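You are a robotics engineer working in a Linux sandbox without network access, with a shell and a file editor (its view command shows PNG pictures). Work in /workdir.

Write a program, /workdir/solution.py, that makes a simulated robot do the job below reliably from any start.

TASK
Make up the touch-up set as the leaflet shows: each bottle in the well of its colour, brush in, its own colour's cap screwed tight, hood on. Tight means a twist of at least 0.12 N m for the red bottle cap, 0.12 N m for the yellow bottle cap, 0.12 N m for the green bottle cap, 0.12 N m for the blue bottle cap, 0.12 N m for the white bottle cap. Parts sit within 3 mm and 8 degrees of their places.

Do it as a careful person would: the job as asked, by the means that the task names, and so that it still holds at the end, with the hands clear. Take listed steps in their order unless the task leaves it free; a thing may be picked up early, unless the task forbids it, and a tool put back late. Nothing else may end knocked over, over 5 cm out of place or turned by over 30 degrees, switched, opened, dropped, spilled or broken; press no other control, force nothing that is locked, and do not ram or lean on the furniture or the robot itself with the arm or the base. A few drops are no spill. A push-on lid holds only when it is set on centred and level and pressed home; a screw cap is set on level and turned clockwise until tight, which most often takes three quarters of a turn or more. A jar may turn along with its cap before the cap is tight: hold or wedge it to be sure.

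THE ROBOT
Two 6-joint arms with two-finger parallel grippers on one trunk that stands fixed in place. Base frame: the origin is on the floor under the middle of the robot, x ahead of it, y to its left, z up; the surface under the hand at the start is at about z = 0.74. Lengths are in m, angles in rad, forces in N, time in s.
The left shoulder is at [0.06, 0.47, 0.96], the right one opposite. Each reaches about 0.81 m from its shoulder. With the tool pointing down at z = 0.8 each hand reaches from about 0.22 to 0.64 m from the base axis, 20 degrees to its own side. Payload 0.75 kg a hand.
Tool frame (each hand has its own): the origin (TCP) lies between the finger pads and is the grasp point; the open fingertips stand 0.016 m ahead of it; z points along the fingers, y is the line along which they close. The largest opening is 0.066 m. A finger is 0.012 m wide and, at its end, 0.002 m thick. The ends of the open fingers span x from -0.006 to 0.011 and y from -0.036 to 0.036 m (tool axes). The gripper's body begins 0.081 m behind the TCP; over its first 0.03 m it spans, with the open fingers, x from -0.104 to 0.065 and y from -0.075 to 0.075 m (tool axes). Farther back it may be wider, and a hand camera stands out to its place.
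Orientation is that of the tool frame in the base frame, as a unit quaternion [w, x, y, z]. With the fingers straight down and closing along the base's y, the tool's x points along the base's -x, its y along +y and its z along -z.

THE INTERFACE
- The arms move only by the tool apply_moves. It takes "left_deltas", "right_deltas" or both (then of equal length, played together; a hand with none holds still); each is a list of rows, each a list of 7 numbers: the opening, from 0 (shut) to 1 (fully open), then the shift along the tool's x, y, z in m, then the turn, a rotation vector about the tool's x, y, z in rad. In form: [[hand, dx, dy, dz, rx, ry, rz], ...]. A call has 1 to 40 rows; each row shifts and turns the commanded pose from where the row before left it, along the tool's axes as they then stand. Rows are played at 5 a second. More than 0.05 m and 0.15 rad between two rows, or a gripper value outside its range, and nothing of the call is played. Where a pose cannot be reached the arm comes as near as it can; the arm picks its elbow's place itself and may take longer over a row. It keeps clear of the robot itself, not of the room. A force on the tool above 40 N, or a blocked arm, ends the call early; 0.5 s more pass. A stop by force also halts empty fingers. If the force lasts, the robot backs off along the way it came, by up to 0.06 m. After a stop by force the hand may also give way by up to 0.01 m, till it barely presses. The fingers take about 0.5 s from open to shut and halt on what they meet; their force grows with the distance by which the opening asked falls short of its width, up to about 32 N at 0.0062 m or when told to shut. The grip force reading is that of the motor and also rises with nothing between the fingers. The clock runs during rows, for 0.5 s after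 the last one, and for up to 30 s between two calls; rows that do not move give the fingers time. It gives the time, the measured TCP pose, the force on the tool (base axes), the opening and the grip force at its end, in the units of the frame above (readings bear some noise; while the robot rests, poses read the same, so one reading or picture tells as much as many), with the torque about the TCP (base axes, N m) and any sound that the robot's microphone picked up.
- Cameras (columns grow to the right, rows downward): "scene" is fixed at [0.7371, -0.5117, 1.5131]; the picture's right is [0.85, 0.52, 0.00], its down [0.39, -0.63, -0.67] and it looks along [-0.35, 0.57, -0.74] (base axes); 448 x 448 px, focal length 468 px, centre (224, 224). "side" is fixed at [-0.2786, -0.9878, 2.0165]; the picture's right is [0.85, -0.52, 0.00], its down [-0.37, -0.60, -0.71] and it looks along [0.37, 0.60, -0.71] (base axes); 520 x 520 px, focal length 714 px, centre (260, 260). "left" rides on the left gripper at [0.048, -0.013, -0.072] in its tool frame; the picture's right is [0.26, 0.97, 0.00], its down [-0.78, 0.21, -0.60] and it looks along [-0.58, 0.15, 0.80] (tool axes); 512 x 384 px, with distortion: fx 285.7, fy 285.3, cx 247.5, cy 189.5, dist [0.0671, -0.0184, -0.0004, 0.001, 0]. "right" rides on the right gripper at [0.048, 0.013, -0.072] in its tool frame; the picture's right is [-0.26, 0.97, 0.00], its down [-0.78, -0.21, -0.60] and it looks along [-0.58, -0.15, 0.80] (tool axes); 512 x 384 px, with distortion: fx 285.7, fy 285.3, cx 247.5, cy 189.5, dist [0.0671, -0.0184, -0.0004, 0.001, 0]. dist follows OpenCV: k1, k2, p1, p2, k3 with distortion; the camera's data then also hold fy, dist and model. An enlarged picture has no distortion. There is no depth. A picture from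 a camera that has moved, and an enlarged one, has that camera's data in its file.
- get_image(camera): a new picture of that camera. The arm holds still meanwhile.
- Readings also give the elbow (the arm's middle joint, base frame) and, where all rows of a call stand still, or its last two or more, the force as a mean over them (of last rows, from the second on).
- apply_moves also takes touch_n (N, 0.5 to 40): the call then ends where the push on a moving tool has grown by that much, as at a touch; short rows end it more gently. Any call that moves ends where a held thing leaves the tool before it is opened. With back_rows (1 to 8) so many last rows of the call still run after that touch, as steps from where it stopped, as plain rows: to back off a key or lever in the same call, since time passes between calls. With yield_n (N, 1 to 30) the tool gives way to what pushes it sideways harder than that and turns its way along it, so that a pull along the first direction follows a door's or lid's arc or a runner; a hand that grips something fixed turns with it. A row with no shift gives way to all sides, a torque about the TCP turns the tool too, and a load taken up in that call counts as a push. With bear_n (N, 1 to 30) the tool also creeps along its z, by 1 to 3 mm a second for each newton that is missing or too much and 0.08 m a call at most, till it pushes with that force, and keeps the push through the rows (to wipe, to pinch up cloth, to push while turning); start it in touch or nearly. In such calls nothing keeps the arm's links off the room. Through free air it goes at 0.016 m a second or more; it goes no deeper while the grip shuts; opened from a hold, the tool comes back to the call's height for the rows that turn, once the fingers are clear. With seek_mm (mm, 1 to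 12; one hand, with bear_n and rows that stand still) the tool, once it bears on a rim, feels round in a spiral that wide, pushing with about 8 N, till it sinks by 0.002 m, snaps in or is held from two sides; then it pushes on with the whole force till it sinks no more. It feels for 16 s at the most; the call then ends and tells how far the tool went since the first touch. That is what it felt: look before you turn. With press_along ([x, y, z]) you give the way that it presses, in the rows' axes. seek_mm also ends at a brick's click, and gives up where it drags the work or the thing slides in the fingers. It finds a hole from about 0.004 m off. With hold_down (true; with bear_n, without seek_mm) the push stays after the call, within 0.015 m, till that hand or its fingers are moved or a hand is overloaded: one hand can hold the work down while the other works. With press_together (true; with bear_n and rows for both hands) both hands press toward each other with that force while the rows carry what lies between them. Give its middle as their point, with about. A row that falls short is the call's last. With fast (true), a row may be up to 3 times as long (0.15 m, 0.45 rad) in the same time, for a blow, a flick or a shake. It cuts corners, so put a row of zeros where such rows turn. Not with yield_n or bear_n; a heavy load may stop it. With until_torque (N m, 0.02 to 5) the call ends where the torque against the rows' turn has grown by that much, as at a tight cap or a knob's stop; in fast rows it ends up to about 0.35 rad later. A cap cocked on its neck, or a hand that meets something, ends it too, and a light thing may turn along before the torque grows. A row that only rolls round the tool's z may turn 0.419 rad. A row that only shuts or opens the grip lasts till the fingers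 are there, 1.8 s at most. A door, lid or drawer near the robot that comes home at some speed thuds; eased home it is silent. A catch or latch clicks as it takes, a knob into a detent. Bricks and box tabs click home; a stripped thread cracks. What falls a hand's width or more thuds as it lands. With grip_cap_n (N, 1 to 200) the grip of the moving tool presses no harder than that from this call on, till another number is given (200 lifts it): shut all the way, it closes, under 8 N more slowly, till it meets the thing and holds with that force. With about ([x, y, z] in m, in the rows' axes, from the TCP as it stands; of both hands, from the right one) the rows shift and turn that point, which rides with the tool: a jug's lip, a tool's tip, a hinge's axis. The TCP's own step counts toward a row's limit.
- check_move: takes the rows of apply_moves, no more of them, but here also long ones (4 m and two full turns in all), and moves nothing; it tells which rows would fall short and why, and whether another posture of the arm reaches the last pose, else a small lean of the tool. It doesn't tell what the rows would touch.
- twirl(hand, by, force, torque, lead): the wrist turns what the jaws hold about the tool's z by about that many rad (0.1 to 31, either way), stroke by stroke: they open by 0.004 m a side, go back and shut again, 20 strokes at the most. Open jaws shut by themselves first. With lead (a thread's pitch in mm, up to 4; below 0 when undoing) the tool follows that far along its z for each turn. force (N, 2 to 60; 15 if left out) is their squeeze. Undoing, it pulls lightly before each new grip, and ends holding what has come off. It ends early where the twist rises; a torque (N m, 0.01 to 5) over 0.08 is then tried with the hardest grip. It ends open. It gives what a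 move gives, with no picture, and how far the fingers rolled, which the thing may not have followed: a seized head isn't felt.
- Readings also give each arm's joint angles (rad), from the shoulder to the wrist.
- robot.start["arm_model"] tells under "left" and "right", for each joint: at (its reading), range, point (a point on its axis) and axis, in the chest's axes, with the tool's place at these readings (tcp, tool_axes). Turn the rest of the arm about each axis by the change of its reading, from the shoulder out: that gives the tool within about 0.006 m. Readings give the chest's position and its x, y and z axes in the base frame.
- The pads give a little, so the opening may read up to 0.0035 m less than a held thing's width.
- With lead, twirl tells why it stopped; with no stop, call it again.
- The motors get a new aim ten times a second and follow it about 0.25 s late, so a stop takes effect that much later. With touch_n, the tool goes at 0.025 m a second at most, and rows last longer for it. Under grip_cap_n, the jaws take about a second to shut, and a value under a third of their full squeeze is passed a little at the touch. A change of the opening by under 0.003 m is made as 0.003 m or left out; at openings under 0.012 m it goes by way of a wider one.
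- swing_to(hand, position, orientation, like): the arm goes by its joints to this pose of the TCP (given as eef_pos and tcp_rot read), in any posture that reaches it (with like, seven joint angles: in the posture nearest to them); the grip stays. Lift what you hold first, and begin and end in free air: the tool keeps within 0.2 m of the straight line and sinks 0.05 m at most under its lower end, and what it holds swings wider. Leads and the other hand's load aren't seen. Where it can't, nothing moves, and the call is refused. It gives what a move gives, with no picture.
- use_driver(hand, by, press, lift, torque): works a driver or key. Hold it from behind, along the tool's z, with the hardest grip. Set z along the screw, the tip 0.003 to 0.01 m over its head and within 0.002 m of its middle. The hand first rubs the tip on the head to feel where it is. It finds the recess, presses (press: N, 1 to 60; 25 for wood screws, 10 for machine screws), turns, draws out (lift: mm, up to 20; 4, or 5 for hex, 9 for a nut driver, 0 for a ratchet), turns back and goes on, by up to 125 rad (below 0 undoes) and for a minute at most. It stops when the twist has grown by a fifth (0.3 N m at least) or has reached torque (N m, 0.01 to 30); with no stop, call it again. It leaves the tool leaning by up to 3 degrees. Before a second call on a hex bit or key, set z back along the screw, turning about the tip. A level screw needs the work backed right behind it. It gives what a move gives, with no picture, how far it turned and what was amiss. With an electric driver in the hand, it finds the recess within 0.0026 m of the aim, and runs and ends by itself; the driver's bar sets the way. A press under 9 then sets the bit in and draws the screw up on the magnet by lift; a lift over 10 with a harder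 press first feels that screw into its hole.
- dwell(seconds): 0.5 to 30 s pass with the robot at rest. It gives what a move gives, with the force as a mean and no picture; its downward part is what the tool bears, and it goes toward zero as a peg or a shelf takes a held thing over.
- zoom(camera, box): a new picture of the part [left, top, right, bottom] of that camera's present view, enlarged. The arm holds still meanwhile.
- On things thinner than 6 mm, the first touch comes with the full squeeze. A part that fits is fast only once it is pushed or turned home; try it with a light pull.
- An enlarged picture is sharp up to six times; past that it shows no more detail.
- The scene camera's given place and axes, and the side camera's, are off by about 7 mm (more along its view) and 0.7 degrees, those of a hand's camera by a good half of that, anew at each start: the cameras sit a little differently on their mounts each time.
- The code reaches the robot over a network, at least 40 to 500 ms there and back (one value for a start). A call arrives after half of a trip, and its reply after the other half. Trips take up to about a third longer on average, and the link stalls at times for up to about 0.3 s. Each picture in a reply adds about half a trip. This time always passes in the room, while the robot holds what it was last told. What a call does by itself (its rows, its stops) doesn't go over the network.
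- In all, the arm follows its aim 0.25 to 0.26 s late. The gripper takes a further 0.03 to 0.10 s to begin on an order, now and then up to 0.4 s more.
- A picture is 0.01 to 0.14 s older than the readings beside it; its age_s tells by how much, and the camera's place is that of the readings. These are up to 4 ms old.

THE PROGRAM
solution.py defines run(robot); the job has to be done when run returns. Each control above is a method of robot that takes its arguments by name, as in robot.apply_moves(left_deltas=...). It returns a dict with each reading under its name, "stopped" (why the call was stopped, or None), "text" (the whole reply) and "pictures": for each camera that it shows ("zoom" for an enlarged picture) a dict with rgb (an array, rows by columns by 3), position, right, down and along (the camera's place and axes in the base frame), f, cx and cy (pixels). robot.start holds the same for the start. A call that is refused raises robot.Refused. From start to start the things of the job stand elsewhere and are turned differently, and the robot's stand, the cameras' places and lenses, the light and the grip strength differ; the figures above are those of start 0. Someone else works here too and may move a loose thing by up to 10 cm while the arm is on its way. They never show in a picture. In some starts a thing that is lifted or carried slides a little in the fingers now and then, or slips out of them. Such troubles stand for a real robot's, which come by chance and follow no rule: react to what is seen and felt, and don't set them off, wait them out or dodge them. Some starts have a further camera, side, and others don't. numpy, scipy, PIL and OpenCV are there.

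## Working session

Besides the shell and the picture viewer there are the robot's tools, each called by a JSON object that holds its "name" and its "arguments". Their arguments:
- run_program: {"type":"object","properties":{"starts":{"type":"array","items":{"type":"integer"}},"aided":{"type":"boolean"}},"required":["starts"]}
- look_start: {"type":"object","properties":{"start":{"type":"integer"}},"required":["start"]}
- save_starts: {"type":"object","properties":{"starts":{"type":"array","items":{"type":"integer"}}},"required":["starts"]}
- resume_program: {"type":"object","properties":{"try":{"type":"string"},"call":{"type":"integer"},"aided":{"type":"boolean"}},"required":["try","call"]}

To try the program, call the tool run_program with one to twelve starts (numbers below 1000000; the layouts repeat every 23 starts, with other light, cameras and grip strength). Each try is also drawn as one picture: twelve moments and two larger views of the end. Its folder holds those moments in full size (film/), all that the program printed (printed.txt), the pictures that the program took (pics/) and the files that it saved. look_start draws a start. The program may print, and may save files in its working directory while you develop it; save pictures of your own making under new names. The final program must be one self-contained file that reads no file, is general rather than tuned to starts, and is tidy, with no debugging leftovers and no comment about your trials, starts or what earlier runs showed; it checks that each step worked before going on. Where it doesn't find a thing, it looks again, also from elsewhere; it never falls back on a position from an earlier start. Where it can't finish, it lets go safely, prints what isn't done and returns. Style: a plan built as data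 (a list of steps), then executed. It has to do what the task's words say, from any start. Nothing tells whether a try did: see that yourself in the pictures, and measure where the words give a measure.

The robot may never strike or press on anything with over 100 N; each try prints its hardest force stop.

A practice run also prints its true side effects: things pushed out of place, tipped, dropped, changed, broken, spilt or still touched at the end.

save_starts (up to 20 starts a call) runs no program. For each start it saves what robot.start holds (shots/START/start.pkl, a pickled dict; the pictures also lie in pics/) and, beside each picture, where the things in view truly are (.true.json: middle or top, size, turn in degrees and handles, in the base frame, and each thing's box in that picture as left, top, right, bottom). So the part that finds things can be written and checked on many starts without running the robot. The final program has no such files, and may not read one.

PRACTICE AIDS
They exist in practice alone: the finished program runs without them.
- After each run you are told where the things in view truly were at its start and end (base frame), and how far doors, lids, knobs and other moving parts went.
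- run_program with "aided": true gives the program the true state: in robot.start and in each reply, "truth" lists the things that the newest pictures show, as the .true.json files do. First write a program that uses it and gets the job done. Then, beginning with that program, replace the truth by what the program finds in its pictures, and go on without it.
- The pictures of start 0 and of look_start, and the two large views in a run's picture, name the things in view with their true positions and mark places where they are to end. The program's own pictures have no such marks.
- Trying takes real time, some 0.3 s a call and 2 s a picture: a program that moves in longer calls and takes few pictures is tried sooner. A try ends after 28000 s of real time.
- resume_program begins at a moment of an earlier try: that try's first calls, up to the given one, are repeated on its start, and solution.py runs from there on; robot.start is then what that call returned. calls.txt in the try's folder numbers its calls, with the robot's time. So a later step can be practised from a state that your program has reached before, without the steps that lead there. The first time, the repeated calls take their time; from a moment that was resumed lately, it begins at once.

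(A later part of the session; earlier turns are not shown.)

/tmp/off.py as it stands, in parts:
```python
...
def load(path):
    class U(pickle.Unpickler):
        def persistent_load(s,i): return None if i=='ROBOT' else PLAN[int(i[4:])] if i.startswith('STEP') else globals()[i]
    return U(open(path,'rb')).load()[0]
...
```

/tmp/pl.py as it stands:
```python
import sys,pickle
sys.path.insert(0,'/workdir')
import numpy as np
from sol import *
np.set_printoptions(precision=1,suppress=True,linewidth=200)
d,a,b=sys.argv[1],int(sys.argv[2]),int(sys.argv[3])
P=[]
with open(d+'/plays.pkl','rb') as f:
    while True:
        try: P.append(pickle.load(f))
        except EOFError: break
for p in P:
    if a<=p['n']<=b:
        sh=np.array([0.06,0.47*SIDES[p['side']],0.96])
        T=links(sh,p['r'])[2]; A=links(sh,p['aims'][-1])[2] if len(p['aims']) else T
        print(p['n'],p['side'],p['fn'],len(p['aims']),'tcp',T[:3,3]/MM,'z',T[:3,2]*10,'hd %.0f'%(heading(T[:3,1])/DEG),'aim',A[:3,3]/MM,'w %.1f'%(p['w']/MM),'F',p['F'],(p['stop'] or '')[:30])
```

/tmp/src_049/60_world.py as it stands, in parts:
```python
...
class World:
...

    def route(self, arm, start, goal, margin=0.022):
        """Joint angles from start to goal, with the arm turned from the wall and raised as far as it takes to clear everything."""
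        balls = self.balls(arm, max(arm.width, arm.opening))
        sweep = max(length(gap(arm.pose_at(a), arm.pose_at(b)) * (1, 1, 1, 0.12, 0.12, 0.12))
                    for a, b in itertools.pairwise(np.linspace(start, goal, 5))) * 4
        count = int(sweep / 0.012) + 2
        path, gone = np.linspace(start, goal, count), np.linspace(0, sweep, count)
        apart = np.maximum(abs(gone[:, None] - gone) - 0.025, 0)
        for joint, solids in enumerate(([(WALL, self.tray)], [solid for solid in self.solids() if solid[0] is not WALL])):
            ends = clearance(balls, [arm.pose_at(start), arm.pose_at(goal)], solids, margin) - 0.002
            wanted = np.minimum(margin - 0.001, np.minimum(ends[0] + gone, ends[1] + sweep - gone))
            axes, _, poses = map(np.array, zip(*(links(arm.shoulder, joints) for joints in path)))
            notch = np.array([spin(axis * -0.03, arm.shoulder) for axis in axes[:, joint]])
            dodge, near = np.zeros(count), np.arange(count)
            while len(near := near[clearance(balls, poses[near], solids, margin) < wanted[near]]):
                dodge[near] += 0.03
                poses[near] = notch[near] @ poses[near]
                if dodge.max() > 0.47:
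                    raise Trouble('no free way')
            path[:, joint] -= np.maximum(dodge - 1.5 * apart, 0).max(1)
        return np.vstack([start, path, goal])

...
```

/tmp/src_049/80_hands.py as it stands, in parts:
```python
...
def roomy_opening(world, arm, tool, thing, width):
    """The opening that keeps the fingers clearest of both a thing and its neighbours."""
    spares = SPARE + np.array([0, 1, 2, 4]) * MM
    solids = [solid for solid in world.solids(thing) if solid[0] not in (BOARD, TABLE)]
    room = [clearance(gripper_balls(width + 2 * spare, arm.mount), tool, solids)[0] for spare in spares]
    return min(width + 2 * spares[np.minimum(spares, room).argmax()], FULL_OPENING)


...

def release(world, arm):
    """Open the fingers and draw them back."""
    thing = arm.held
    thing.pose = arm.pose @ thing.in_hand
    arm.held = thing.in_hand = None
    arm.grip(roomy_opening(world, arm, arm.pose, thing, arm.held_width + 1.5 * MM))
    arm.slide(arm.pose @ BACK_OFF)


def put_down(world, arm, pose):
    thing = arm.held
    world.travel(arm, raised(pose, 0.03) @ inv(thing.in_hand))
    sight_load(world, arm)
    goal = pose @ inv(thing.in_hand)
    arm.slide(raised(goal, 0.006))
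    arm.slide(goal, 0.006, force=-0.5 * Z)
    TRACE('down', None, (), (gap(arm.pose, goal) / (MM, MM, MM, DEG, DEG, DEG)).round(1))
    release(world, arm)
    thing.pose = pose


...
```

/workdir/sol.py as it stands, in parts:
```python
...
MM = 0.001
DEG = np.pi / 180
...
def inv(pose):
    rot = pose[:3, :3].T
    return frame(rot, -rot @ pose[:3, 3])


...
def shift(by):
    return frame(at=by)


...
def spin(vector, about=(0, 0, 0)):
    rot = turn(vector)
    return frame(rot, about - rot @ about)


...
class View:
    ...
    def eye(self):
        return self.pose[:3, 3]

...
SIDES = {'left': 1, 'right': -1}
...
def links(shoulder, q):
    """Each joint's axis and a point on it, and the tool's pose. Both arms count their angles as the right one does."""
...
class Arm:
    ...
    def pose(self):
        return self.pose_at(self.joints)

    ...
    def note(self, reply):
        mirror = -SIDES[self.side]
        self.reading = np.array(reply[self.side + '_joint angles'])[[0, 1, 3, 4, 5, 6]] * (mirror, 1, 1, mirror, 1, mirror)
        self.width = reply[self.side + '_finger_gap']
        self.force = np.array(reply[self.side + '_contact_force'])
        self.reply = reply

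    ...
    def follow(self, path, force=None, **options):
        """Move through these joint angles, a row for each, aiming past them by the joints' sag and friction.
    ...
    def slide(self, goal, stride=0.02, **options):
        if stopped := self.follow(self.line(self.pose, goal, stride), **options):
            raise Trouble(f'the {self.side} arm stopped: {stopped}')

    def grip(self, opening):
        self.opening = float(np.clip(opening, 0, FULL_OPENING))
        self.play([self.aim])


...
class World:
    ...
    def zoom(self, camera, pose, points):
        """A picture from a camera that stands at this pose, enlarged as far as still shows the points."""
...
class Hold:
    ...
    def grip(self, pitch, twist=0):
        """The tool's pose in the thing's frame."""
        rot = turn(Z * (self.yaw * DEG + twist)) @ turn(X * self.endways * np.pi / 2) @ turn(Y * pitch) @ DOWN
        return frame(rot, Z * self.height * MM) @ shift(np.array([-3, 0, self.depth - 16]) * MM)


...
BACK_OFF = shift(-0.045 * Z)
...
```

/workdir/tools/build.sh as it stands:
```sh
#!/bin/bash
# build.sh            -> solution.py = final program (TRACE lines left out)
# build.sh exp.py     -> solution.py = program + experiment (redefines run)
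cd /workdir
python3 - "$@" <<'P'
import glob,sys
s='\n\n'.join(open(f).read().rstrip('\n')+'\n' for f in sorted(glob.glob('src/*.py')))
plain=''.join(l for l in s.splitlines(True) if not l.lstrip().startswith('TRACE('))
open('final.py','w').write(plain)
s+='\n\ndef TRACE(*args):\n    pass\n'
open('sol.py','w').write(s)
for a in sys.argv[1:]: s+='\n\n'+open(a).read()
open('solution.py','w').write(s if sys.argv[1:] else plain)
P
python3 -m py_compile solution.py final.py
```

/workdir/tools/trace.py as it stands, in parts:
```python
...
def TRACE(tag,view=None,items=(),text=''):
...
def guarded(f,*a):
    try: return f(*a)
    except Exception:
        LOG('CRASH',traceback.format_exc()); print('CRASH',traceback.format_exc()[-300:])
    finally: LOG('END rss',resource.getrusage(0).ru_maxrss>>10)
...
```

```bash
cd /workdir && cat > /tmp/cling.py <<'P'
import sys,pickle,glob
sys.path.insert(0,'/workdir')
import numpy as np
from sol import *
np.set_printoptions(precision=1,suppress=True,linewidth=200)
def plays(d):
    P=[]
    with open(d+'/plays.pkl','rb') as f:
        while True:
            try: P.append(pickle.load(f))
            except EOFError: break
    return P
rows=[]
for d in sorted(sum((glob.glob(a) for a in sys.argv[1:]),[])):
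    try: P=plays(d)
    except Exception as e: continue
    for i,p in enumerate(P[:-1]):
        if p['fn'][:2]==['grip','release'] and P[i+1]['fn'][-1]=='release' and P[i-1]['side']==p['side']:
            sh=np.array([0.06,0.47*SIDES[p['side']],0.96])
            A=links(sh,P[i-1]['r'])[2]; B=links(sh,p['r'])[2]
            s=(inv(A)@B)[:3,3]/MM
            dw=(P[i+1]['w']-p['w'])/MM
            rows.append((s[1],s[0],s[2],dw,d[-12:],p['n'],p['side'],p['fn'][2],P[i-1]['w']/MM,p['w']/MM,P[i-1]['F'],p['F']))
print(len(rows))
rows.sort(key=lambda r:-abs(r[0]))
for r in rows[:40]: print('y %.1f x %.1f z %.1f dw %.1f %s %d %s %s held %.1f open %.1f'%r[:10],r[10],r[11])
print(np.percentile([abs(r[0]) for r in rows],[50,75,90,95,99]))
for r in rows:
    if abs(r[3])>0.35: print('y %.1f x %.1f z %.1f dw %.1f %s %d %s %s held %.1f open %.1f'%r[:10],r[10],r[11])
P
python3 /tmp/cling.py 'runs/04[289]_*' 'runs/03[38]_*'
```

```text
1255
y -5.5 x 1.8 z 4.2 dw -0.4 038_start276 1192 left put_down held 49.6 open 65.9 [-1.8 -2.9  9.8] [-0.7  1.1  7.8]
y 4.4 x -0.9 z -1.1 dw 0.2 049_start343 230 left bring held 14.3 open 32.1 [ 0.  -2.   3.8] [-0.3 -0.9  4.8]
y 4.0 x 2.1 z -1.2 dw 1.0 049_start348 116 left bring held 29.3 open 46.3 [ 2.2 -1.1 11.4] [ 4.1 -1.  -0.7]
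y -4.0 x -1.0 z -2.1 dw 0.0 033_start236 528 left bring held 24.5 open 41.6 [ 4.8 -3.6 -2.3] [ 7.9 -3.6 -2. ]
y -3.9 x -0.8 z -0.4 dw 0.8 048_start336 174 left bring held 29.3 open 46.5 [-1.2  0.4  6.5] [-0.1  0.8  4.4]
y -3.9 x -1.3 z 1.1 dw 0.3 033_start248 137 left bring held 29.2 open 45.9 [-5.3  6.7  4. ] [ 4.5 -2.4  5.6]
y -3.8 x -1.3 z -1.5 dw 0.4 049_start343 127 left bring held 29.1 open 45.8 [-1.6  1.1  5.7] [-1.2  2.5 -1.6]
y -3.7 x 0.2 z -0.3 dw 0.0 038_start278 238 left bring held 14.5 open 31.5 [ 2.1 -1.9  4.5] [-0.7  2.6  5. ]
y 3.6 x -3.5 z 3.4 dw 0.0 049_start353 581 right bring held 24.3 open 42.3 [4.2 8.7 8.2] [-1.6 -1.8  1.4]
y -3.6 x -0.0 z 0.6 dw 0.0 049_start352 113 left bring held 29.4 open 47.4 [-6.3  6.8  5.7] [-1.5  2.4  2.1]
y -3.3 x -3.8 z 1.7 dw 0.0 033_start231 276 left bring held 14.4 open 31.4 [-1.  -0.4  7. ] [0.1 0.7 1.3]
y -3.1 x 2.2 z 5.8 dw 0.0 049_start343 143 right bring held 29.1 open 41.0 [1.1 3.4 6.4] [-7.8 -6.3  2.1]
y 3.0 x -5.1 z 4.4 dw 0.0 033_start242 297 right bring held 24.2 open 41.3 [ 5.5  8.9 10.1] [-4.7 -5.3  0.4]
y 2.9 x -5.8 z 1.5 dw 0.0 049_start351 432 right bring held 24.1 open 41.2 [5.2 4.1 6.2] [-5.5 -2.4  2.3]
y -2.7 x -2.4 z 2.5 dw 0.0 042_start300 172 left bring held 14.6 open 31.6 [-5.5  5.3  6. ] [-3.5  4.2  2.4]
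y 2.7 x 2.2 z 4.1 dw 0.0 033_start237 558 left bring held 24.0 open 41.9 [ 1.3 -3.8  8.4] [-0.6  0.3  1.7]
y 2.6 x -0.3 z 2.5 dw 0.0 048_start342 388 right bring held 24.3 open 41.4 [-5.2 -7.4  5. ] [2.9 0.9 2.9]
y 2.5 x -0.1 z 4.4 dw 0.0 033_start232 126 left bring held 29.5 open 46.5 [-2.   3.9  4.7] [-3.2  2.2  2. ]
y 2.5 x -4.0 z 0.7 dw 0.0 042_start299 306 left bring held 14.5 open 31.4 [-3.1  5.1  7.5] [-2.6  3.6  1.5]
y -2.5 x 0.3 z 1.1 dw 0.0 038_start293 91 left bring held 29.5 open 47.5 [-8.5  6.7  5.7] [-5.   4.   1.1]
y 2.4 x 2.0 z 1.9 dw 0.0 049_start353 446 right bring held 29.0 open 41.0 [1.2 3.3 2.8] [-0.5 -0.6  1.8]
y -2.4 x -0.6 z -1.2 dw 0.0 048_start332 306 left bring held 24.9 open 41.7 [ 8.2 -7.4 -2.5] [ 4.5 -3.2 -2.1]
y 2.4 x -0.5 z 2.7 dw 0.0 048_start341 133 left bring held 29.2 open 41.1 [ 1.1 -2.4  7. ] [ 0.4 -0.5  2.6]
y 2.3 x 0.1 z 3.7 dw 0.0 048_start341 600 left bring held 24.8 open 42.5 [ 0.2 -1.9 10.9] [ 0.9 -2.   2.8]
y -2.3 x -4.4 z 5.3 dw 0.0 048_start342 130 left bring held 29.3 open 39.1 [-6.1  6.6  3.6] [-5.4  6.1  2. ]
y -2.3 x -5.1 z 3.2 dw 0.0 033_start258 505 right bring held 24.5 open 42.5 [3.4 1.8 5.7] [0.7 0.  2. ]
y -2.3 x 0.9 z 2.6 dw 0.0 038_start290 621 right put_down held 24.2 open 41.3 [0.8 2.2 7.9] [-2.2 -1.3  2.1]
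y -2.2 x 1.8 z 1.4 dw 0.0 033_start236 757 left bring held 50.9 open 66.1 [-6.   5.5  3.1] [-2.3  2.   2.1]
y 2.2 x -3.0 z 3.3 dw 0.0 042_start302 496 right bring held 24.2 open 42.1 [ 1.6  6.4 10.7] [1.2 0.5 1.9]
y -2.2 x -6.6 z 8.9 dw 0.2 049_start349 688 left bring held 50.2 open 65.8 [ 1.9 -7.9 13.1] [ 2.7 -5.3 11. ]
y 2.2 x -0.2 z -0.0 dw 0.0 049_start360 673 right put_down held 24.6 open 42.6 [-6.3 -8.5  4.6] [1.4 1.1 1.7]
y -2.2 x -0.8 z 0.8 dw 0.0 049_start344 294 right put_down held 14.7 open 32.5 [-8.4 -8.6  3.5] [-8.2 -8.4  1.2]
y 2.2 x -4.8 z 2.3 dw 0.0 042_start305 462 right bring held 24.4 open 42.3 [3.1 4.  8.3] [-0.1 -0.3  1.4]
y 2.1 x -1.6 z 0.6 dw 0.0 033_start251 114 right bring held 29.2 open 46.2 [ 1.1 -0.1  4. ] [1.2 1.8 2.7]
y -2.1 x 0.3 z 3.9 dw 0.0 042_start299 96 left bring held 29.0 open 46.9 [-1.6 -0.6  4.7] [-2.1  2.5  0.9]
y 2.1 x -0.2 z 3.9 dw 0.0 049_start345 107 left bring held 29.7 open 47.5 [-7.4  8.4  5.1] [-3.7  4.1  1.6]
y -2.1 x -1.1 z 3.0 dw 0.0 049_start347 303 left bring held 29.3 open 46.4 [2.4 0.5 5.9] [-3.3  2.3  2.2]
y 2.0 x 0.8 z 2.7 dw 0.0 038_start296 211 left bring held 29.2 open 46.2 [ 6.1 -4.3 11.7] [ 0.9 -1.1  2. ]
y -2.0 x -1.3 z -0.3 dw 0.0 033_start243 437 left bring held 24.4 open 42.4 [ 1.4 -2.7 -3.5] [ 5.4 -4.9 -1.5]
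y -2.0 x 2.2 z 1.5 dw 0.0 048_start337 510 right put_down held 24.5 open 41.6 [-4.4 -3.9  6.8] [-2.5 -2.4  2.3]
[0.4 0.8 1.4 1.7 2.9]
y -5.5 x 1.8 z 4.2 dw -0.4 038_start276 1192 left put_down held 49.6 open 65.9 [-1.8 -2.9  9.8] [-0.7  1.1  7.8]
y 4.0 x 2.1 z -1.2 dw 1.0 049_start348 116 left bring held 29.3 open 46.3 [ 2.2 -1.1 11.4] [ 4.1 -1.  -0.7]
y -3.9 x -0.8 z -0.4 dw 0.8 048_start336 174 left bring held 29.3 open 46.5 [-1.2  0.4  6.5] [-0.1  0.8  4.4]
y -3.8 x -1.3 z -1.5 dw 0.4 049_start343 127 left bring held 29.1 open 45.8 [-1.6  1.1  5.7] [-1.2  2.5 -1.6]
y -0.9 x -6.6 z 10.2 dw 0.6 038_start285 680 left bring held 50.0 open 65.5 [ 2.9 -7.5 16.6] [ 2.9 -6.  10.4]
y 0.5 x -0.4 z -0.0 dw 0.5 042_start304 277 right put_down held 14.6 open 31.1 [0.1 1.3 6.7] [2.8 4.5 6.9]
```

```bash
cd /workdir && grep -h "TROUBLE" runs/03[38]_*/log.txt runs/04[289]_*/log.txt | sed -E 's/^\[[^]]*\] TROUBLE //; s/(red|yellow|green|blue|white) //g' | cut -c1-120 | sort | uniq -c | sort -rn; grep -n "is not in its place" runs/03[38]_*/log.txt runs/04[289]_*/log.txt | cut -c1-160
```

```text
      7 hood on: the hood would not go on
      7 bottle into its well: found no bottle
      6 cap screwed tight: the cap is not where it was
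      6 bottle into its well: the left arm stopped: stopped in row 4 (left hand): the held thing left the tool; the commanded po
      6 bottle into its well: the bottle is not where it was
      3 bottle into its well: the bottle is not in its place
      3 a brush into the bottle: no grip gets the brush to its place
      2 hood on: the hood is not where it was
      2 hood on: the hood is not in its place
      2 cap screwed tight: the cap would not go in
      2 cap screwed tight: the cap is not in its place
      2 cap screwed tight: lost the grip on the cap
      2 bottle into its well: the left arm stopped on its way: stopped in row 6 (left hand): the held thing left the tool; the c
      2 a brush into the bottle: the brush is not where it was
      2 a brush into the bottle: missed the brush
      1 hood on: the left arm stopped on its way: stopped in row 6 (left hand): the held thing left the tool; the commanded pose
      1 hood on: the left arm stopped on its way: stopped in row 4 (left hand): the force on the tool passed its limit at 40 N (
      1 hood on: the left arm stopped on its way: stopped in row 1 (left hand): the held thing left the tool; the commanded pose
      1 hood on: out of reach
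      1 hood on: missed the hood
      1 bottle into its well: the right arm stopped on its way: stopped in row 4 (right hand): the held thing left the tool; the
      1 bottle into its well: the left arm stopped on its way: stopped in row 5 (left hand): the held thing left the tool; the c
      1 bottle into its well: no grip gets the bottle to its place
      1 a brush into the bottle: the brush is not in its place
      1 a brush into the bottle: found no brush
runs/038_start284/log.txt:447:[661 1415s cpu186] TROUBLE hood on: the hood is not in its place
runs/038_start285/log.txt:405:[598 1384s cpu198] TROUBLE hood on: the hood is not in its place
runs/042_start314/log.txt:445:[705 1497s cpu240] TROUBLE red cap screwed tight: the red cap is not in its place
runs/042_start314/log.txt:749:[1237 2588s cpu535] TROUBLE red bottle into its well: the red bottle is not in its place
runs/042_start321/log.txt:358:[452 990s cpu208] TROUBLE blue cap screwed tight: the blue cap is not in its place
runs/048_start336/log.txt:149:[182 384s cpu65] TROUBLE red bottle into its well: the red bottle is not in its place
runs/049_start348/log.txt:114:[124 209s cpu33] TROUBLE yellow bottle into its well: the yellow bottle is not in its place
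runs/049_start353/log.txt:228:[268 484s cpu81] TROUBLE a brush into the blue bottle: the brush is not in its place
```

```bash
cd /workdir && cat /tmp/e32.py; cat tools/trace.py; sed -n 110,120p runs/049_start348/calls.txt; sed -n 170,178p runs/048_start336/calls.txt; python3 /tmp/pl.py runs/048_start336 170 178 | cut -c1-200;  python3 /tmp/pl.py runs/049_start343 124 129 | cut -c1-200; python3 /tmp/pl.py runs/033_start248 134 139 | cut -c1-200
```

```text
def exp(robot):
    world,done=load('/workdir/runs/042_start314/ck/0630.pkl',robot); robot=world.robot; arm=world.arms['left']
    arm.note(robot.r.start); arm.aim,arm.aim_known,arm.lean=arm.reading,False,np.zeros(6); arm.opening=0
    other=world.arms['right']; other.note(robot.r.start); other.aim,other.aim_known,other.lean=other.reading,False,np.zeros(6)
    world.wound={'red','green','blue','yellow','white'}
    cap=the(world,'cap','red'); cap.home='red'; cap.pose=seat_of(world,'cap','red')
    arm.grip(CAP_WIDTH+2*SPARE)
    arm.slide(arm.pose@BACK_OFF)
    try: check_seat(world,arm,cap,'red'); print('seated')
    except Trouble as t:
        print(t); recover(world,'red')
        done-={o for o in done if not world.at_well(o.kind,o.well)}
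    carry_out(world,done)
    for arm in world.arms.values(): free_hand(world,arm); world.park(arm)
    print([s.words for s in PLAN if s not in done])
def run(robot):
    _G['start']=None; guarded(exp,robot)
# ---- development tracing (appended to experiments only)
import os, pickle, time, sys, traceback
np.set_printoptions(precision=4,suppress=True,linewidth=200)
os.makedirs('tr',exist_ok=True); os.makedirs('ck',exist_ok=True); _log=open('log.txt','w',buffering=1); _n=[0]; _t=[0,0]; _truth={'last':[],'fixed':[]}; import resource; _G={}
def LOG(*a): print('[%d %.0fs cpu%.0f]'%(_t[1],_t[0],time.process_time()),*a,file=_log)
def tpose(t):
    return frame(Rotation.from_euler('ZX',[t['yaw'],t['tilt']],degrees=True).as_matrix(),t['centre'])
def tkind(t):
    n=t['name']; return 'bottle' if 'touch-up bottle' in n else 'cap' if 'cap' in n else 'brush' if 'brush' in n else 'hood' if 'hood' in n else None
def told(thing,pool=None,at=None):
    at=thing.at if at is None else at
    ts=[t for t in (pool or _truth['last']) if tkind(t)==thing.kind and (thing.kind in('brush','hood') or thing.colour in t['name']) and 'centre' in t]
    if not ts: return 'untold'
    t=min(ts,key=lambda t:length(np.array(t['centre'])-at))
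    return 'true-est %s yaw %.0f tilt %.0f'%(((np.array(t['centre'])-at)/MM).round(1),t['yaw'],t['tilt'])
def TRACE(tag,view=None,items=(),text=''):
    if isinstance(view,World):
        LOG(tag,'tray',(view.tray[:3,3]/MM).round(1),round(heading(view.tray[:3,0])/DEG,2),'missing',missing(view))
        for t in view.things: LOG('   ',t.name,t.home,(t.at/MM).round(),'axis',t.axis.round(2),told(t,_truth.get('fixed')))
        return
    if tag=='step':
        f=sys._getframe(1).f_locals
        save((f['world'],f['done']),'ck/%04d'%_t[1])
    if tag in('locate','load') and items:
        th=sys._getframe(1).f_locals['thing']; text+=' | '+told(th,None,items[0][1][:3,3])
    if view is None: return LOG(tag,text)
    _n[0]+=1; im=np.clip(view.rgb,0,255).astype(np.uint8)[:,:,::-1].copy()
    for k,(shape,pose) in enumerate(items):
        P,N,L=outline(shape,pose,view,(),200)
        for u in view.project(P)[0]: cv2.circle(im,tuple((u*16).astype(int)),8,((255,0,255),(0,255,0),(0,0,255))[min(k,2)],-1,cv2.LINE_AA,4)
    t='%d %s %s'%(_n[0],tag,text); cv2.putText(im,t,(3,14),0,.45,(0,0,0),3); cv2.putText(im,t,(3,14),0,.45,(0,255,255),1)
    cv2.imwrite('tr/%04d.jpg'%_n[0],im,[1,85]); LOG('pic',t)
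_tl=open('truth.pkl','wb')
class Spy:
    def __init__(s,r): s.r=r; s.start=r.start; s.Refused=r.Refused; s.see(r.start,'start',{})
    def see(s,out,name,kw):
        _t[0]=out.get('t',_t[0])
        if 'truth' in out and out.get('pictures'):
            _truth['last']=out['truth']; pickle.dump((_t[1],_t[0],out['truth']),_tl); _tl.flush()
            if name=='start': _truth['fixed']=list(out['truth'])
            elif kw.get('camera') in('scene','side'):
                for t in out['truth']:
                    if tkind(t) in('bottle','cap','hood'): _truth['fixed']=[o for o in _truth['fixed'] if o['name']!=t['name']]
                    _truth['fixed'].append(t)
    def __getattr__(s,name):
        def f(**kw):
            try: out=getattr(s.r,name)(**kw)
            except s.Refused as e: _t[1]+=1; LOG('REFUSED',name,e); raise
            _t[1]+=1; s.see(out,name,kw)
            if out.get('stopped') and 'torque' not in out['stopped']: LOG('STOPPED',name,out['stopped'])
            if out.get('sound') or 'sound' in out.get('text','').lower(): LOG('SOUND',[l for l in out['text'].split('\n') if 'sound' in l.lower()])
            return out
        return f
def fmt(d): return np.r_[d[:3]/MM,d[3:]/DEG].round(1)
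Arm.torque=property(lambda s:np.array(s.reply[s.side+'_wrist_torque']))
_rec=open('plays.pkl','wb'); _play=Arm.play
def play(s,aims,**o):
    a0,r0=s.aim,s.reading; out=_play(s,aims,**o)
    pickle.dump(dict(k='play',n=_t[1],t=_t[0],side=s.side,aim0=a0,r0=r0,aims=np.array(aims),r=s.reading,F=s.force,T=s.torque,o=o,w=s.width,held=s.held and s.held.kind,stop=out,habit=s.habit.copy(),fn=[sys._getframe(i).f_code.co_name for i in (1,2,3)]),_rec); _rec.flush(); return out
Arm.play=play
def save(obj,name):
    class P(pickle.Pickler):
        def persistent_id(s,o):
            if isinstance(o,Spy): return 'ROBOT'
            if isinstance(o,Step): return 'STEP%d'%PLAN.index(o)
            if isinstance(o,type) and globals().get(o.__name__) is o and o.__module__==World.__module__: return o.__name__
    with open(name+'.pkl','wb') as f: P(f,2).dump((obj,_t[1],_G['start']))
def load(path,robot):
    robot=Spy(robot)
    class U(pickle.Unpickler):
        def persistent_load(s,i): return robot if i=='ROBOT' else PLAN[int(i[4:])] if i.startswith('STEP') else globals()[i]
    obj,_t[1],start=U(open(path,'rb')).load(); robot.start=_G['start']=start
    return obj
def guarded(f,*a):
    try: return f(*a)
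    except Exception:
        LOG('CRASH',traceback.format_exc()); print('CRASH',traceback.format_exc()[-300:])
    finally: LOG('END rss',resource.getrusage(0).ru_maxrss>>10)
_run=run
def run(robot):
    _G['start']={'pictures':{k:{**p,'rgb':p['rgb'][:,:,:1]*0} for k,p in robot.start['pictures'].items()}}
    guarded(_run,Spy(robot))
110 187.9 s apply_moves
111 188.2 s zoom
112 188.6 s zoom
113 190.3 s apply_moves
114 191.7 s apply_moves
115 192.9 s apply_moves
116 195.3 s apply_moves
117 196.8 s apply_moves
118 197.0 s zoom
119 199.4 s apply_moves
120 201.6 s dwell
170 360.1 s zoom
171 362.0 s apply_moves
172 363.5 s apply_moves
173 365.0 s apply_moves
174 366.3 s apply_moves
175 368.0 s apply_moves
176 368.4 s zoom
177 374.4 s apply_moves
178 376.8 s dwell
171 left ['follow', 'slide', 'steer'] 3 tcp [482.5 130.9 836.1] z [ -0.1  -0.5 -10. ] hd -178 aim [486.4 131.  842.2] w 29.3 F [-1.   0.3  1.3] 
172 left ['follow', 'slide', 'steer'] 3 tcp [485.6 130.7 823.8] z [ -0.1  -0.5 -10. ] hd -178 aim [491.3 129.6 832.3] w 29.3 F [-5.1  3.4  1.6] 
173 left ['follow', 'slide', 'steer'] 3 tcp [485.8 131.5 814.2] z [ -0.   -0.4 -10. ] hd -178 aim [488.7 131.7 816.9] w 29.3 F [-1.2  0.4  6.5] 
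174 left ['grip', 'release', 'bring'] 1 tcp [489.7 132.5 814.5] z [  0.1  -0.5 -10. ] hd -178 aim [488.7 131.7 816.9] w 46.5 F [-0.1  0.8  4.4] 
175 left ['follow', 'slide', 'release'] 4 tcp [488.5 132.4 859.3] z [  0.1  -0.5 -10. ] hd -178 aim [494.  127.3 892.6] w 47.3 F [ 0.4 -0.1 -3.6] 
177 left ['follow', 'travel', 'approach'] 24 tcp [480.9 142.1 904.3] z [ 0.8 -1.7 -9.8] hd 31 aim [484.3 141.4 930.9] w 65.9 F [ 8.9 -5.8 -1.1] 
124 left ['follow', 'slide', 'steer'] 4 tcp [486.6  87.7 835.3] z [ -0.1   0.1 -10. ] hd 178 aim [488.4  86.9 841. ] w 29.1 F [ 1.4 -1.8  2.5] 
125 left ['follow', 'slide', 'steer'] 3 tcp [484.5  86.4 821.9] z [ -0.2   0.1 -10. ] hd 178 aim [484.1  83.  827.3] w 29.1 F [ 1.7 -1.6  1.4] 
126 left ['follow', 'slide', 'steer'] 3 tcp [483.6  85.8 812.3] z [ -0.2   0.1 -10. ] hd 178 aim [484.8  83.5 815.3] w 29.1 F [-1.6  1.1  5.7] 
127 left ['grip', 'release', 'bring'] 1 tcp [487.5  86.9 813.7] z [ -0.1   0.1 -10. ] hd 178 aim [484.8  83.5 815.3] w 45.8 F [-1.2  2.5 -1.6] 
128 left ['follow', 'slide', 'release'] 4 tcp [485.8  85.1 858.9] z [ -0.1   0.1 -10. ] hd 178 aim [488.9  79.7 893.4] w 46.2 F [-0.5  0.8 -3.3] 
134 left ['follow', 'slide', 'steer'] 4 tcp [481.6  78.5 833.9] z [  0.   -0.3 -10. ] hd 179 aim [484.4  77.6 838.3] w 29.2 F [-3.6  3.2  0.4] 
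135 left ['follow', 'slide', 'steer'] 3 tcp [482.4  79.3 821.8] z [  0.   -0.3 -10. ] hd 179 aim [484.9  77.6 825.3] w 29.2 F [ 0.7 -1.2  1.7] 
136 left ['follow', 'slide', 'steer'] 3 tcp [484.6  77.8 813.3] z [  0.1  -0.3 -10. ] hd 179 aim [488.   74.8 818. ] w 29.2 F [-5.3  6.7  4. ] 
137 left ['grip', 'release', 'bring'] 1 tcp [488.5  79.  812.3] z [  0.2  -0.3 -10. ] hd 179 aim [488.   74.8 818. ] w 45.9 F [ 4.5 -2.4  5.6] 
138 left ['follow', 'slide', 'release'] 4 tcp [487.6  78.9 857.5] z [  0.1  -0.4 -10. ] hd 179 aim [490.9  72.1 891.9] w 46.2 F [ 1.   0.6 -4.1] 
```

```bash
cd /workdir && ls runs/049_start348/ck | head -5; ls runs/048_start336/ck | head -8; cat > /tmp/e40.py <<'P'
def exp(robot):
    rd,ck,n,cure=open('/tmp/cure.txt').read().split()
    world,done=load('/workdir/runs/%s/ck/%s.pkl'%(rd,ck),robot); robot=world.robot; arm=world.arms['left']
    P=[]
    with open('/workdir/runs/%s/plays.pkl'%rd,'rb') as f:
        while True:
            try: P.append(pickle.load(f))
            except EOFError: break
    p=[p for p in P if p['n']==int(n)][0]; nx=[p for p in P if p['n']==int(n)+1][0]
    arm.note(robot.r.start); arm.aim,arm.aim_known,arm.habit=p['aims'][-1],True,p['habit']; arm.lean=np.sign(p['aims'][-1]-p['aim0']); arm.opening=0
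    before=arm.pose
    def say(tag): print(tag,'shift',((inv(before)@arm.pose)[:3,3]/MM).round(1),'w %.1f'%(arm.width/MM),'F',arm.force,'T',arm.torque)
    def truth():
        v=robot.zoom(camera='left',box=[100,80,400,305]); print([(t['name'][:6],t['centre'],t['yaw'],t['tilt']) for t in v['truth'] if 'touch-up' in t['name']])
    W=0.047
    arm.grip(W); say('open')
    for c in cure.split('+'):
        if c=='wide': arm.grip(0.066); say(c)
        if c=='reclose': arm.grip(0); say('shut'); arm.grip(W); say(c)
        if c=='near': arm.grip(0.033); say('near'); arm.grip(W); say(c)
        if c=='roll':
            for a in (12,-12,0): arm.slide(before@spin(Z*a*DEG,0*Z)); say(c)
        if c=='pitch':
            for a in (10,-10,0): arm.slide(before@spin(Y*a*DEG,0*Z)); say(c)
        if c=='down': arm.slide(before@shift(Z*0.005)); say(c)
        if c=='side':
            for a in (6,-6,0): arm.slide(before@shift(X*a*MM)); say(c)
        if c=='back': arm.slide(before); say(c)
        if c=='pull': arm.slide(before@shift(-Y*np.sign((inv(before)@arm.pose)[1,3])*0.004)); say(c)
    truth()
    arm.slide(arm.pose@BACK_OFF); say('off'); truth()
def run(robot):
    _G['start']=None; guarded(exp,robot)
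P
tools/build.sh tools/trace.py /tmp/e40.py; echo "049_start348 0103 115 roll" > /tmp/cure.txt
```

```text
0073.pkl
0088.pkl
0103.pkl
0180.pkl
0203.pkl
0082.pkl
0098.pkl
0113.pkl
0128.pkl
0160.pkl
0246.pkl
0277.pkl
0293.pkl
```

{"name": "resume_program", "arguments": {"try": "049_start348", "call": 115, "aided": true}}

```text
start 348: the program ran to its end; ended at 203 s after 7 calls; force stops 0; side effects: none; picture: runs/050_start348/film.png
truly, at the start (base frame, m): red touch-up bottle middle [0.336, 0.391, 0.78], turned 9.0 degrees; brush insert middle [0.58, 0.388, 0.76], turned 38.0 degrees; yellow touch-up bottle middle [0.511, 0.391, 0.78], turned -14.0 degrees; brush insert middle [0.324, 0.047, 0.76], turned 86.0 degrees; green touch-up bottle middle [0.417, 0.455, 0.78], turned 168.0 degrees; brush insert middle [0.523, -0.157, 0.76], turned 40.0 degrees; blue touch-up bottle middle [0.33, 0.319, 0.78], turned 131.0 degrees; brush insert middle [0.33, -0.197, 0.76], turned -155.0 degrees; white touch-up bottle middle [0.494, 0.477, 0.78], turned -16.0 degrees; brush insert middle [0.53, 0.34, 0.76], turned -100.0 degrees; clear hood middle [0.57, 0.13, 0.801], turned -90.0 degrees; red bottle cap middle [0.418, -0.011, 0.765], turned 168.0 degrees; yellow bottle cap middle [0.554, -0.213, 0.765], turned 101.0 degrees; green bottle cap middle [0.287, -0.055, 0.765], turned 37.0 degrees; blue bottle cap middle [0.389, -0.218, 0.765], turned 110.0 degrees; white bottle cap middle [0.32, -0.145, 0.765], turned 152.0 degrees
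truly, at the end (base frame, m): red touch-up bottle middle [0.335, 0.391, 0.78], turned 9.0 degrees; brush insert middle [0.583, 0.388, 0.76], turned 38.0 degrees; yellow touch-up bottle middle [0.483, 0.181, 0.792], turned -90.0 degrees; brush insert middle [0.325, 0.049, 0.758], turned 84.0 degrees; green touch-up bottle middle [0.483, 0.131, 0.792], turned -90.0 degrees; brush insert middle [0.526, -0.156, 0.758], turned 38.0 degrees; blue touch-up bottle middle [0.483, 0.081, 0.792], turned -90.0 degrees; brush insert middle [0.331, -0.193, 0.76], turned -155.0 degrees; white touch-up bottle middle [0.493, 0.477, 0.78], turned -16.0 degrees; brush insert middle [0.526, 0.343, 0.76], turned -100.0 degrees; clear hood middle [0.569, 0.13, 0.801], turned -90.0 degrees; red bottle cap middle [0.417, -0.011, 0.765], turned 168.0 degrees; yellow bottle cap middle [0.554, -0.213, 0.765], turned 101.0 degrees; green bottle cap middle [0.286, -0.055, 0.765], turned 37.0 degrees; blue bottle cap middle [0.389, -0.218, 0.765], turned 110.0 degrees; white bottle cap middle [0.32, -0.145, 0.765], turned 152.0 degrees
open shift [ 2.1  3.9 -1.3] w 46.3 F [ 4.1 -0.6 -0.9] T [-0.04 -0.1   0.03]
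roll shift [ 0.5 -2.5  1.6] w 47.3 F [ 0.9 -1.4  1.3] T [-0.01 -0.03 -0.02]
roll shift [-2.8  2.1 -0.3] w 47.3 F [-1.7  0.4  1.7] T [ 0.14  0.12 -0.03]
roll shift [ 1.9 -3.8  1.4] w 47.3 F [ 3.1 -1.8 -3.5] T [-0.04 -0.13 -0.01]
[('red to', [0.335, 0.391, 0.78], 9.0, 0), ('yellow', [0.483, 0.181, 0.792], -90.0, 0), ('green ', [0.483, 0.131, 0.792], -90.0, 0), ('blue t', [0.483, 0.081, 0.792], -90.0, 0), ('white ', [0.493, 0.477, 0.78], -16.0, 0)]
off shift [  1.7  -2.5 -44.1] w 47.3 F [-0.4 -0.7 -3.8] T [-0.08 -0.16 -0.03]
[('red to', [0.335, 0.391, 0.78], 9.0, 0), ('yellow', [0.483, 0.181, 0.792], -90.0, 0), ('green ', [0.483, 0.131, 0.792], -90.0, 0), ('blue t', [0.483, 0.081, 0.792], -90.0, 0), ('white ', [0.493, 0.477, 0.78], -16.0, 0)]
```

```bash
cd /workdir && echo "049_start348 0103 115 back" > /tmp/cure.txt
```

```text
(no output)
```

{"name": "resume_program", "arguments": {"try": "049_start348", "call": 115, "aided": true}}

```text
start 348: the program ran to its end; ended at 199 s after 5 calls; force stops 0; side effects: none; picture: runs/051_start348/film.png
truly, at the start (base frame, m): red touch-up bottle middle [0.336, 0.391, 0.78], turned 9.0 degrees; brush insert middle [0.58, 0.388, 0.76], turned 38.0 degrees; yellow touch-up bottle middle [0.511, 0.391, 0.78], turned -14.0 degrees; brush insert middle [0.324, 0.047, 0.76], turned 86.0 degrees; green touch-up bottle middle [0.417, 0.455, 0.78], turned 168.0 degrees; brush insert middle [0.523, -0.157, 0.76], turned 40.0 degrees; blue touch-up bottle middle [0.33, 0.319, 0.78], turned 131.0 degrees; brush insert middle [0.33, -0.197, 0.76], turned -155.0 degrees; white touch-up bottle middle [0.494, 0.477, 0.78], turned -16.0 degrees; brush insert middle [0.53, 0.34, 0.76], turned -100.0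 degrees; clear hood middle [0.57, 0.13, 0.801], turned -90.0 degrees; red bottle cap middle [0.418, -0.011, 0.765], turned 168.0 degrees; yellow bottle cap middle [0.554, -0.213, 0.765], turned 101.0 degrees; green bottle cap middle [0.287, -0.055, 0.765], turned 37.0 degrees; blue bottle cap middle [0.389, -0.218, 0.765], turned 110.0 degrees; white bottle cap middle [0.32, -0.145, 0.765], turned 152.0 degrees
truly, at the end (base frame, m): brush insert middle [0.583, 0.388, 0.76], turned 38.0 degrees; yellow touch-up bottle middle [0.483, 0.181, 0.792], turned -90.0 degrees; brush insert middle [0.325, 0.049, 0.758], turned 84.0 degrees; green touch-up bottle middle [0.483, 0.131, 0.792], turned -90.0 degrees; brush insert middle [0.525, -0.156, 0.758], turned 38.0 degrees; blue touch-up bottle middle [0.483, 0.081, 0.792], turned -90.0 degrees; brush insert middle [0.331, -0.193, 0.76], turned -155.0 degrees; white touch-up bottle middle [0.493, 0.477, 0.78], turned -16.0 degrees; brush insert middle [0.526, 0.343, 0.76], turned -100.0 degrees; clear hood middle [0.569, 0.13, 0.801], turned -90.0 degrees; red bottle cap middle [0.417, -0.011, 0.765], turned 168.0 degrees; yellow bottle cap middle [0.554, -0.213, 0.765], turned 101.0 degrees; green bottle cap middle [0.286, -0.055, 0.765], turned 37.0 degrees; blue bottle cap middle [0.389, -0.218, 0.765], turned 110.0 degrees; white bottle cap middle [0.319, -0.145, 0.765], turned 152.0 degrees; touch-up case middle [0.483, 0.131, 0.767], turned -90.0 degrees
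open shift [ 2.1  3.9 -1.3] w 46.3 F [ 4.1 -0.6 -0.9] T [-0.04 -0.1   0.03]
back shift [ 1.4  3.1 -1. ] w 46.3 F [ 4.2 -1.5  3.5] T [-0.14 -0.15 -0.01]
[('red to', [0.335, 0.391, 0.78], 9.0, 0), ('yellow', [0.481, 0.181, 0.794], -90.0, 6), ('green ', [0.482, 0.131, 0.793], -90.0, 1), ('blue t', [0.483, 0.081, 0.793], -90.0, 1), ('white ', [0.493, 0.477, 0.78], -16.0, 0)]
off shift [ -2.3  -0.4 -46. ] w 47.3 F [-0.2  0.  -4.5] T [-0.16 -0.12  0.  ]
[('red to', [0.335, 0.391, 0.78], 9.0, 0), ('yellow', [0.483, 0.181, 0.792], -90.0, 0), ('green ', [0.483, 0.131, 0.792], -90.0, 0), ('blue t', [0.483, 0.081, 0.792], -90.0, 0), ('white ', [0.493, 0.477, 0.78], -16.0, 0)]
```

```bash
cd /workdir && echo "048_start336 0160 173 back" > /tmp/cure.txt
```

```text
(no output)
```

{"name": "resume_program", "arguments": {"try": "048_start336", "call": 173, "aided": true}}

```text
start 336: the program ran to its end; ended at 371 s after 5 calls; force stops 0; side effects: none; picture: runs/052_start336/film.png
truly, at the start (base frame, m): red touch-up bottle middle [0.361, 0.207, 0.78], turned 153.0 degrees; brush insert middle [0.424, -0.107, 0.76], turned 47.0 degrees; yellow touch-up bottle middle [0.567, 0.246, 0.78], turned 45.0 degrees; brush insert middle [0.354, -0.25, 0.76], turned -164.0 degrees; green touch-up bottle middle [0.317, 0.294, 0.78], turned -157.0 degrees; brush insert middle [0.345, -0.184, 0.76], turned 142.0 degrees; blue touch-up bottle middle [0.482, 0.255, 0.78], turned -104.0 degrees; brush insert middle [0.306, -0.23, 0.76], turned 157.0 degrees; white touch-up bottle middle [0.352, 0.123, 0.78], turned 78.0 degrees; brush insert middle [0.408, 0.172, 0.76], turned -107.0 degrees; clear hood middle [0.57, 0.03, 0.801], turned -90.0 degrees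; red bottle cap middle [0.494, -0.314, 0.765], turned 96.0 degrees; yellow bottle cap middle [0.416, -0.359, 0.753], turned 178.0 degrees; green bottle cap middle [0.349, -0.129, 0.765], turned -52.0 degrees; blue bottle cap middle [0.3, -0.009, 0.765], turned 105.0 degrees; white bottle cap middle [0.311, 0.045, 0.765], turned -81.0 degrees
truly, at the end (base frame, m): red touch-up bottle middle [0.484, 0.13, 0.792], turned -90.0 degrees; brush insert middle [0.429, -0.109, 0.76], turned 47.0 degrees; yellow touch-up bottle middle [0.484, 0.08, 0.792], turned -90.0 degrees; brush insert middle [0.355, -0.244, 0.76], turned -163.0 degrees; green touch-up bottle middle [0.484, 0.029, 0.792], turned -90.0 degrees; brush insert middle [0.35, -0.181, 0.76], turned 142.0 degrees; blue touch-up bottle middle [0.484, -0.021, 0.792], turned -90.0 degrees; brush insert middle [0.31, -0.226, 0.76], turned 157.0 degrees; white touch-up bottle middle [0.484, -0.071, 0.792], turned -90.0 degrees; brush insert middle [0.403, 0.176, 0.76], turned -107.0 degrees; clear hood middle [0.57, 0.03, 0.801], turned -90.0 degrees; red bottle cap middle [0.494, -0.314, 0.765], turned 96.0 degrees; yellow bottle cap middle [0.416, -0.359, 0.753], turned 178.0 degrees; green bottle cap middle [0.349, -0.129, 0.765], turned -52.0 degrees; white bottle cap middle [0.311, 0.045, 0.765], turned -81.0 degrees; touch-up case middle [0.484, 0.029, 0.767], turned -90.0 degrees
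open shift [-0.9 -3.9 -0.3] w 46.5 F [-0.6 -0.8  3.2] T [ 0.07 -0.02  0.03]
back shift [-1.1 -3.6 -0.3] w 46.4 F [2.4 0.3 2.9] T [-0.17 -0.17  0.06]
[('red to', [0.484, 0.13, 0.792], -90.0, 0), ('yellow', [0.484, 0.08, 0.792], -90.0, 0), ('green ', [0.484, 0.029, 0.792], -90.0, 0), ('blue t', [0.484, -0.021, 0.792], -90.0, 0), ('white ', [0.484, -0.071, 0.792], -90.0, 0)]
off shift [  2.8  -0.1 -46.8] w 47.3 F [ 1.2  0.  -3.9] T [-0.15 -0.13 -0.03]
[('red to', [0.484, 0.13, 0.792], -90.0, 0), ('yellow', [0.484, 0.08, 0.792], -90.0, 0), ('green ', [0.484, 0.029, 0.792], -90.0, 0), ('blue t', [0.484, -0.021, 0.792], -90.0, 0), ('white ', [0.484, -0.071, 0.792], -90.0, 0)]
```

```bash
cd /workdir && python3 - <<'P'
s=open('/tmp/e40.py').read()
s=s.replace("        if c=='pitch':","        if c[0]=='r' and c[1:].lstrip('-').isdigit():\n            arm.slide(arm.pose@spin(Z*int(c[1:])*DEG,0*Z)); say(c)\n        if c=='pitch':")
open('/tmp/e40.py','w').write(s)
P
tools/build.sh tools/trace.py /tmp/e40.py; echo "048_start336 0160 173 r8+r-16+r8" > /tmp/cure.txt; diff -r src /tmp/src_049 && echo "src unchanged"
```

```text
src unchanged
```

{"name": "resume_program", "arguments": {"try": "048_start336", "call": 173, "aided": true}}

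```text
start 336: the program ran to its end; ended at 374 s after 7 calls; force stops 0; side effects: none; picture: runs/053_start336/film.png
truly, at the start (base frame, m): red touch-up bottle middle [0.361, 0.207, 0.78], turned 153.0 degrees; brush insert middle [0.424, -0.107, 0.76], turned 47.0 degrees; yellow touch-up bottle middle [0.567, 0.246, 0.78], turned 45.0 degrees; brush insert middle [0.354, -0.25, 0.76], turned -164.0 degrees; green touch-up bottle middle [0.317, 0.294, 0.78], turned -157.0 degrees; brush insert middle [0.345, -0.184, 0.76], turned 142.0 degrees; blue touch-up bottle middle [0.482, 0.255, 0.78], turned -104.0 degrees; brush insert middle [0.306, -0.23, 0.76], turned 157.0 degrees; white touch-up bottle middle [0.352, 0.123, 0.78], turned 78.0 degrees; brush insert middle [0.408, 0.172, 0.76], turned -107.0 degrees; clear hood middle [0.57, 0.03, 0.801], turned -90.0 degrees; red bottle cap middle [0.494, -0.314, 0.765], turned 96.0 degrees; yellow bottle cap middle [0.416, -0.359, 0.753], turned 178.0 degrees; green bottle cap middle [0.349, -0.129, 0.765], turned -52.0 degrees; blue bottle cap middle [0.3, -0.009, 0.765], turned 105.0 degrees; white bottle cap middle [0.311, 0.045, 0.765], turned -81.0 degrees
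truly, at the end (base frame, m): red touch-up bottle middle [0.483, 0.13, 0.792], turned -90.0 degrees; brush insert middle [0.429, -0.109, 0.76], turned 47.0 degrees; yellow touch-up bottle middle [0.484, 0.08, 0.792], turned -90.0 degrees; brush insert middle [0.355, -0.244, 0.76], turned -163.0 degrees; green touch-up bottle middle [0.484, 0.029, 0.792], turned -90.0 degrees; brush insert middle [0.35, -0.181, 0.76], turned 142.0 degrees; blue touch-up bottle middle [0.484, -0.021, 0.792], turned -90.0 degrees; brush insert middle [0.31, -0.226, 0.76], turned 157.0 degrees; white touch-up bottle middle [0.484, -0.071, 0.792], turned -90.0 degrees; brush insert middle [0.403, 0.176, 0.76], turned -107.0 degrees; clear hood middle [0.57, 0.03, 0.801], turned -90.0 degrees; red bottle cap middle [0.494, -0.314, 0.765], turned 96.0 degrees; yellow bottle cap middle [0.416, -0.359, 0.753], turned 178.0 degrees; green bottle cap middle [0.349, -0.129, 0.765], turned -52.0 degrees; blue bottle cap middle [0.3, -0.009, 0.765], turned 105.0 degrees; white bottle cap middle [0.311, 0.045, 0.765], turned -81.0 degrees
open shift [-0.9 -3.9 -0.3] w 46.5 F [-0.6 -0.8  3.2] T [ 0.07 -0.02  0.03]
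r8 shift [-2.4 -0.6  5.7] w 47.3 F [ 2.  -1.9  1.6] T [0.11 0.11 0.02]
r-16 shift [-2.3  0.5  7.3] w 47.3 F [ 3.3 -2.   1.2] T [ 0.11  0.09 -0.07]
r8 shift [-3.2  0.5  7.3] w 47.3 F [-5.8  4.8  0.4] T [-0.13 -0.09  0.04]
[('red to', [0.483, 0.13, 0.792], -90.0, 0), ('yellow', [0.484, 0.08, 0.792], -90.0, 0), ('green ', [0.484, 0.029, 0.792], -90.0, 0), ('blue t', [0.484, -0.021, 0.792], -90.0, 0), ('white ', [0.484, -0.071, 0.792], -90.0, 0)]
off shift [ -2.3  -0.4 -39.1] w 47.3 F [ 1.7 -1.7 -3.4] T [-0.15 -0.13  0.03]
[('red to', [0.483, 0.13, 0.792], -90.0, 0), ('yellow', [0.484, 0.08, 0.792], -90.0, 0), ('green ', [0.484, 0.029, 0.792], -90.0, 0), ('blue t', [0.484, -0.021, 0.792], -90.0, 0), ('white ', [0.484, -0.071, 0.792], -90.0, 0)]
```

```bash
cd /workdir && python3 - <<'P'
s=open('src/80_hands.py').read()
old=s[s.index('def release('):s.index('def put_down(')]
new='''def release(world, arm):
    """Open the fingers and draw them back. A finger that clings drags the hand aside; a roll to and fro frees it."""
    thing, before = arm.held, arm.pose
    thing.pose = before @ thing.in_hand
    arm.held = thing.in_hand = None
    arm.grip(roomy_opening(world, arm, before, thing, arm.held_width + 1.5 * MM))
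    if abs((inv(before) @ arm.pose)[1, 3]) > 0.003:
        TRACE('cling', None, (), f'{thing.name} {((inv(before) @ arm.pose)[:3, 3] / MM).round(1)}')
        arm.follow(arm.joints + np.outer((5, 10, 10, 0, -10, -10, 0), np.eye(6)[5]) * DEG)
    arm.slide(arm.pose @ BACK_OFF)


'''
open('src/80_hands.py','w').write(s.replace(old,new))
s=open('src/60_world.py').read()
s=s.replace('''    def route(self, arm, start, goal, margin=0.022):
        """Joint angles from start to goal, with the arm turned from the wall and raised as far as it takes to clear everything."""
        balls = self.balls(arm, max(arm.width, arm.opening))
''','''    def route(self, arm, start, goal):
        """Joint angles from start to goal, with the arm turned from the wall and raised as far as it takes to clear everything.
        The hood gets a wider berth, as it hangs low and weighs the arm down."""
        balls = self.balls(arm, max(arm.width, arm.opening))
        margin = 0.036 if arm.held and arm.held.kind == 'hood' else 0.022
''')
open('src/60_world.py','w').write(s)
s=open('/tmp/e40.py').read()
s=s.replace("        if c=='pitch':","        if c=='wig':\n            arm.follow(arm.joints + np.outer((5, 10, 10, 0, -10, -10, 0), np.eye(6)[5]) * DEG); say(c)\n        if c=='pitch':")
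open('/tmp/e40.py','w').write(s)
P
grep -n "\.route(" src/*.py; tools/build.sh tools/trace.py /tmp/e40.py; echo "048_start336 0160 173 wig" > /tmp/cure.txt
```

```text
src/60_world.py:117:        route = self.route(arm, arm.joints, joints)
```

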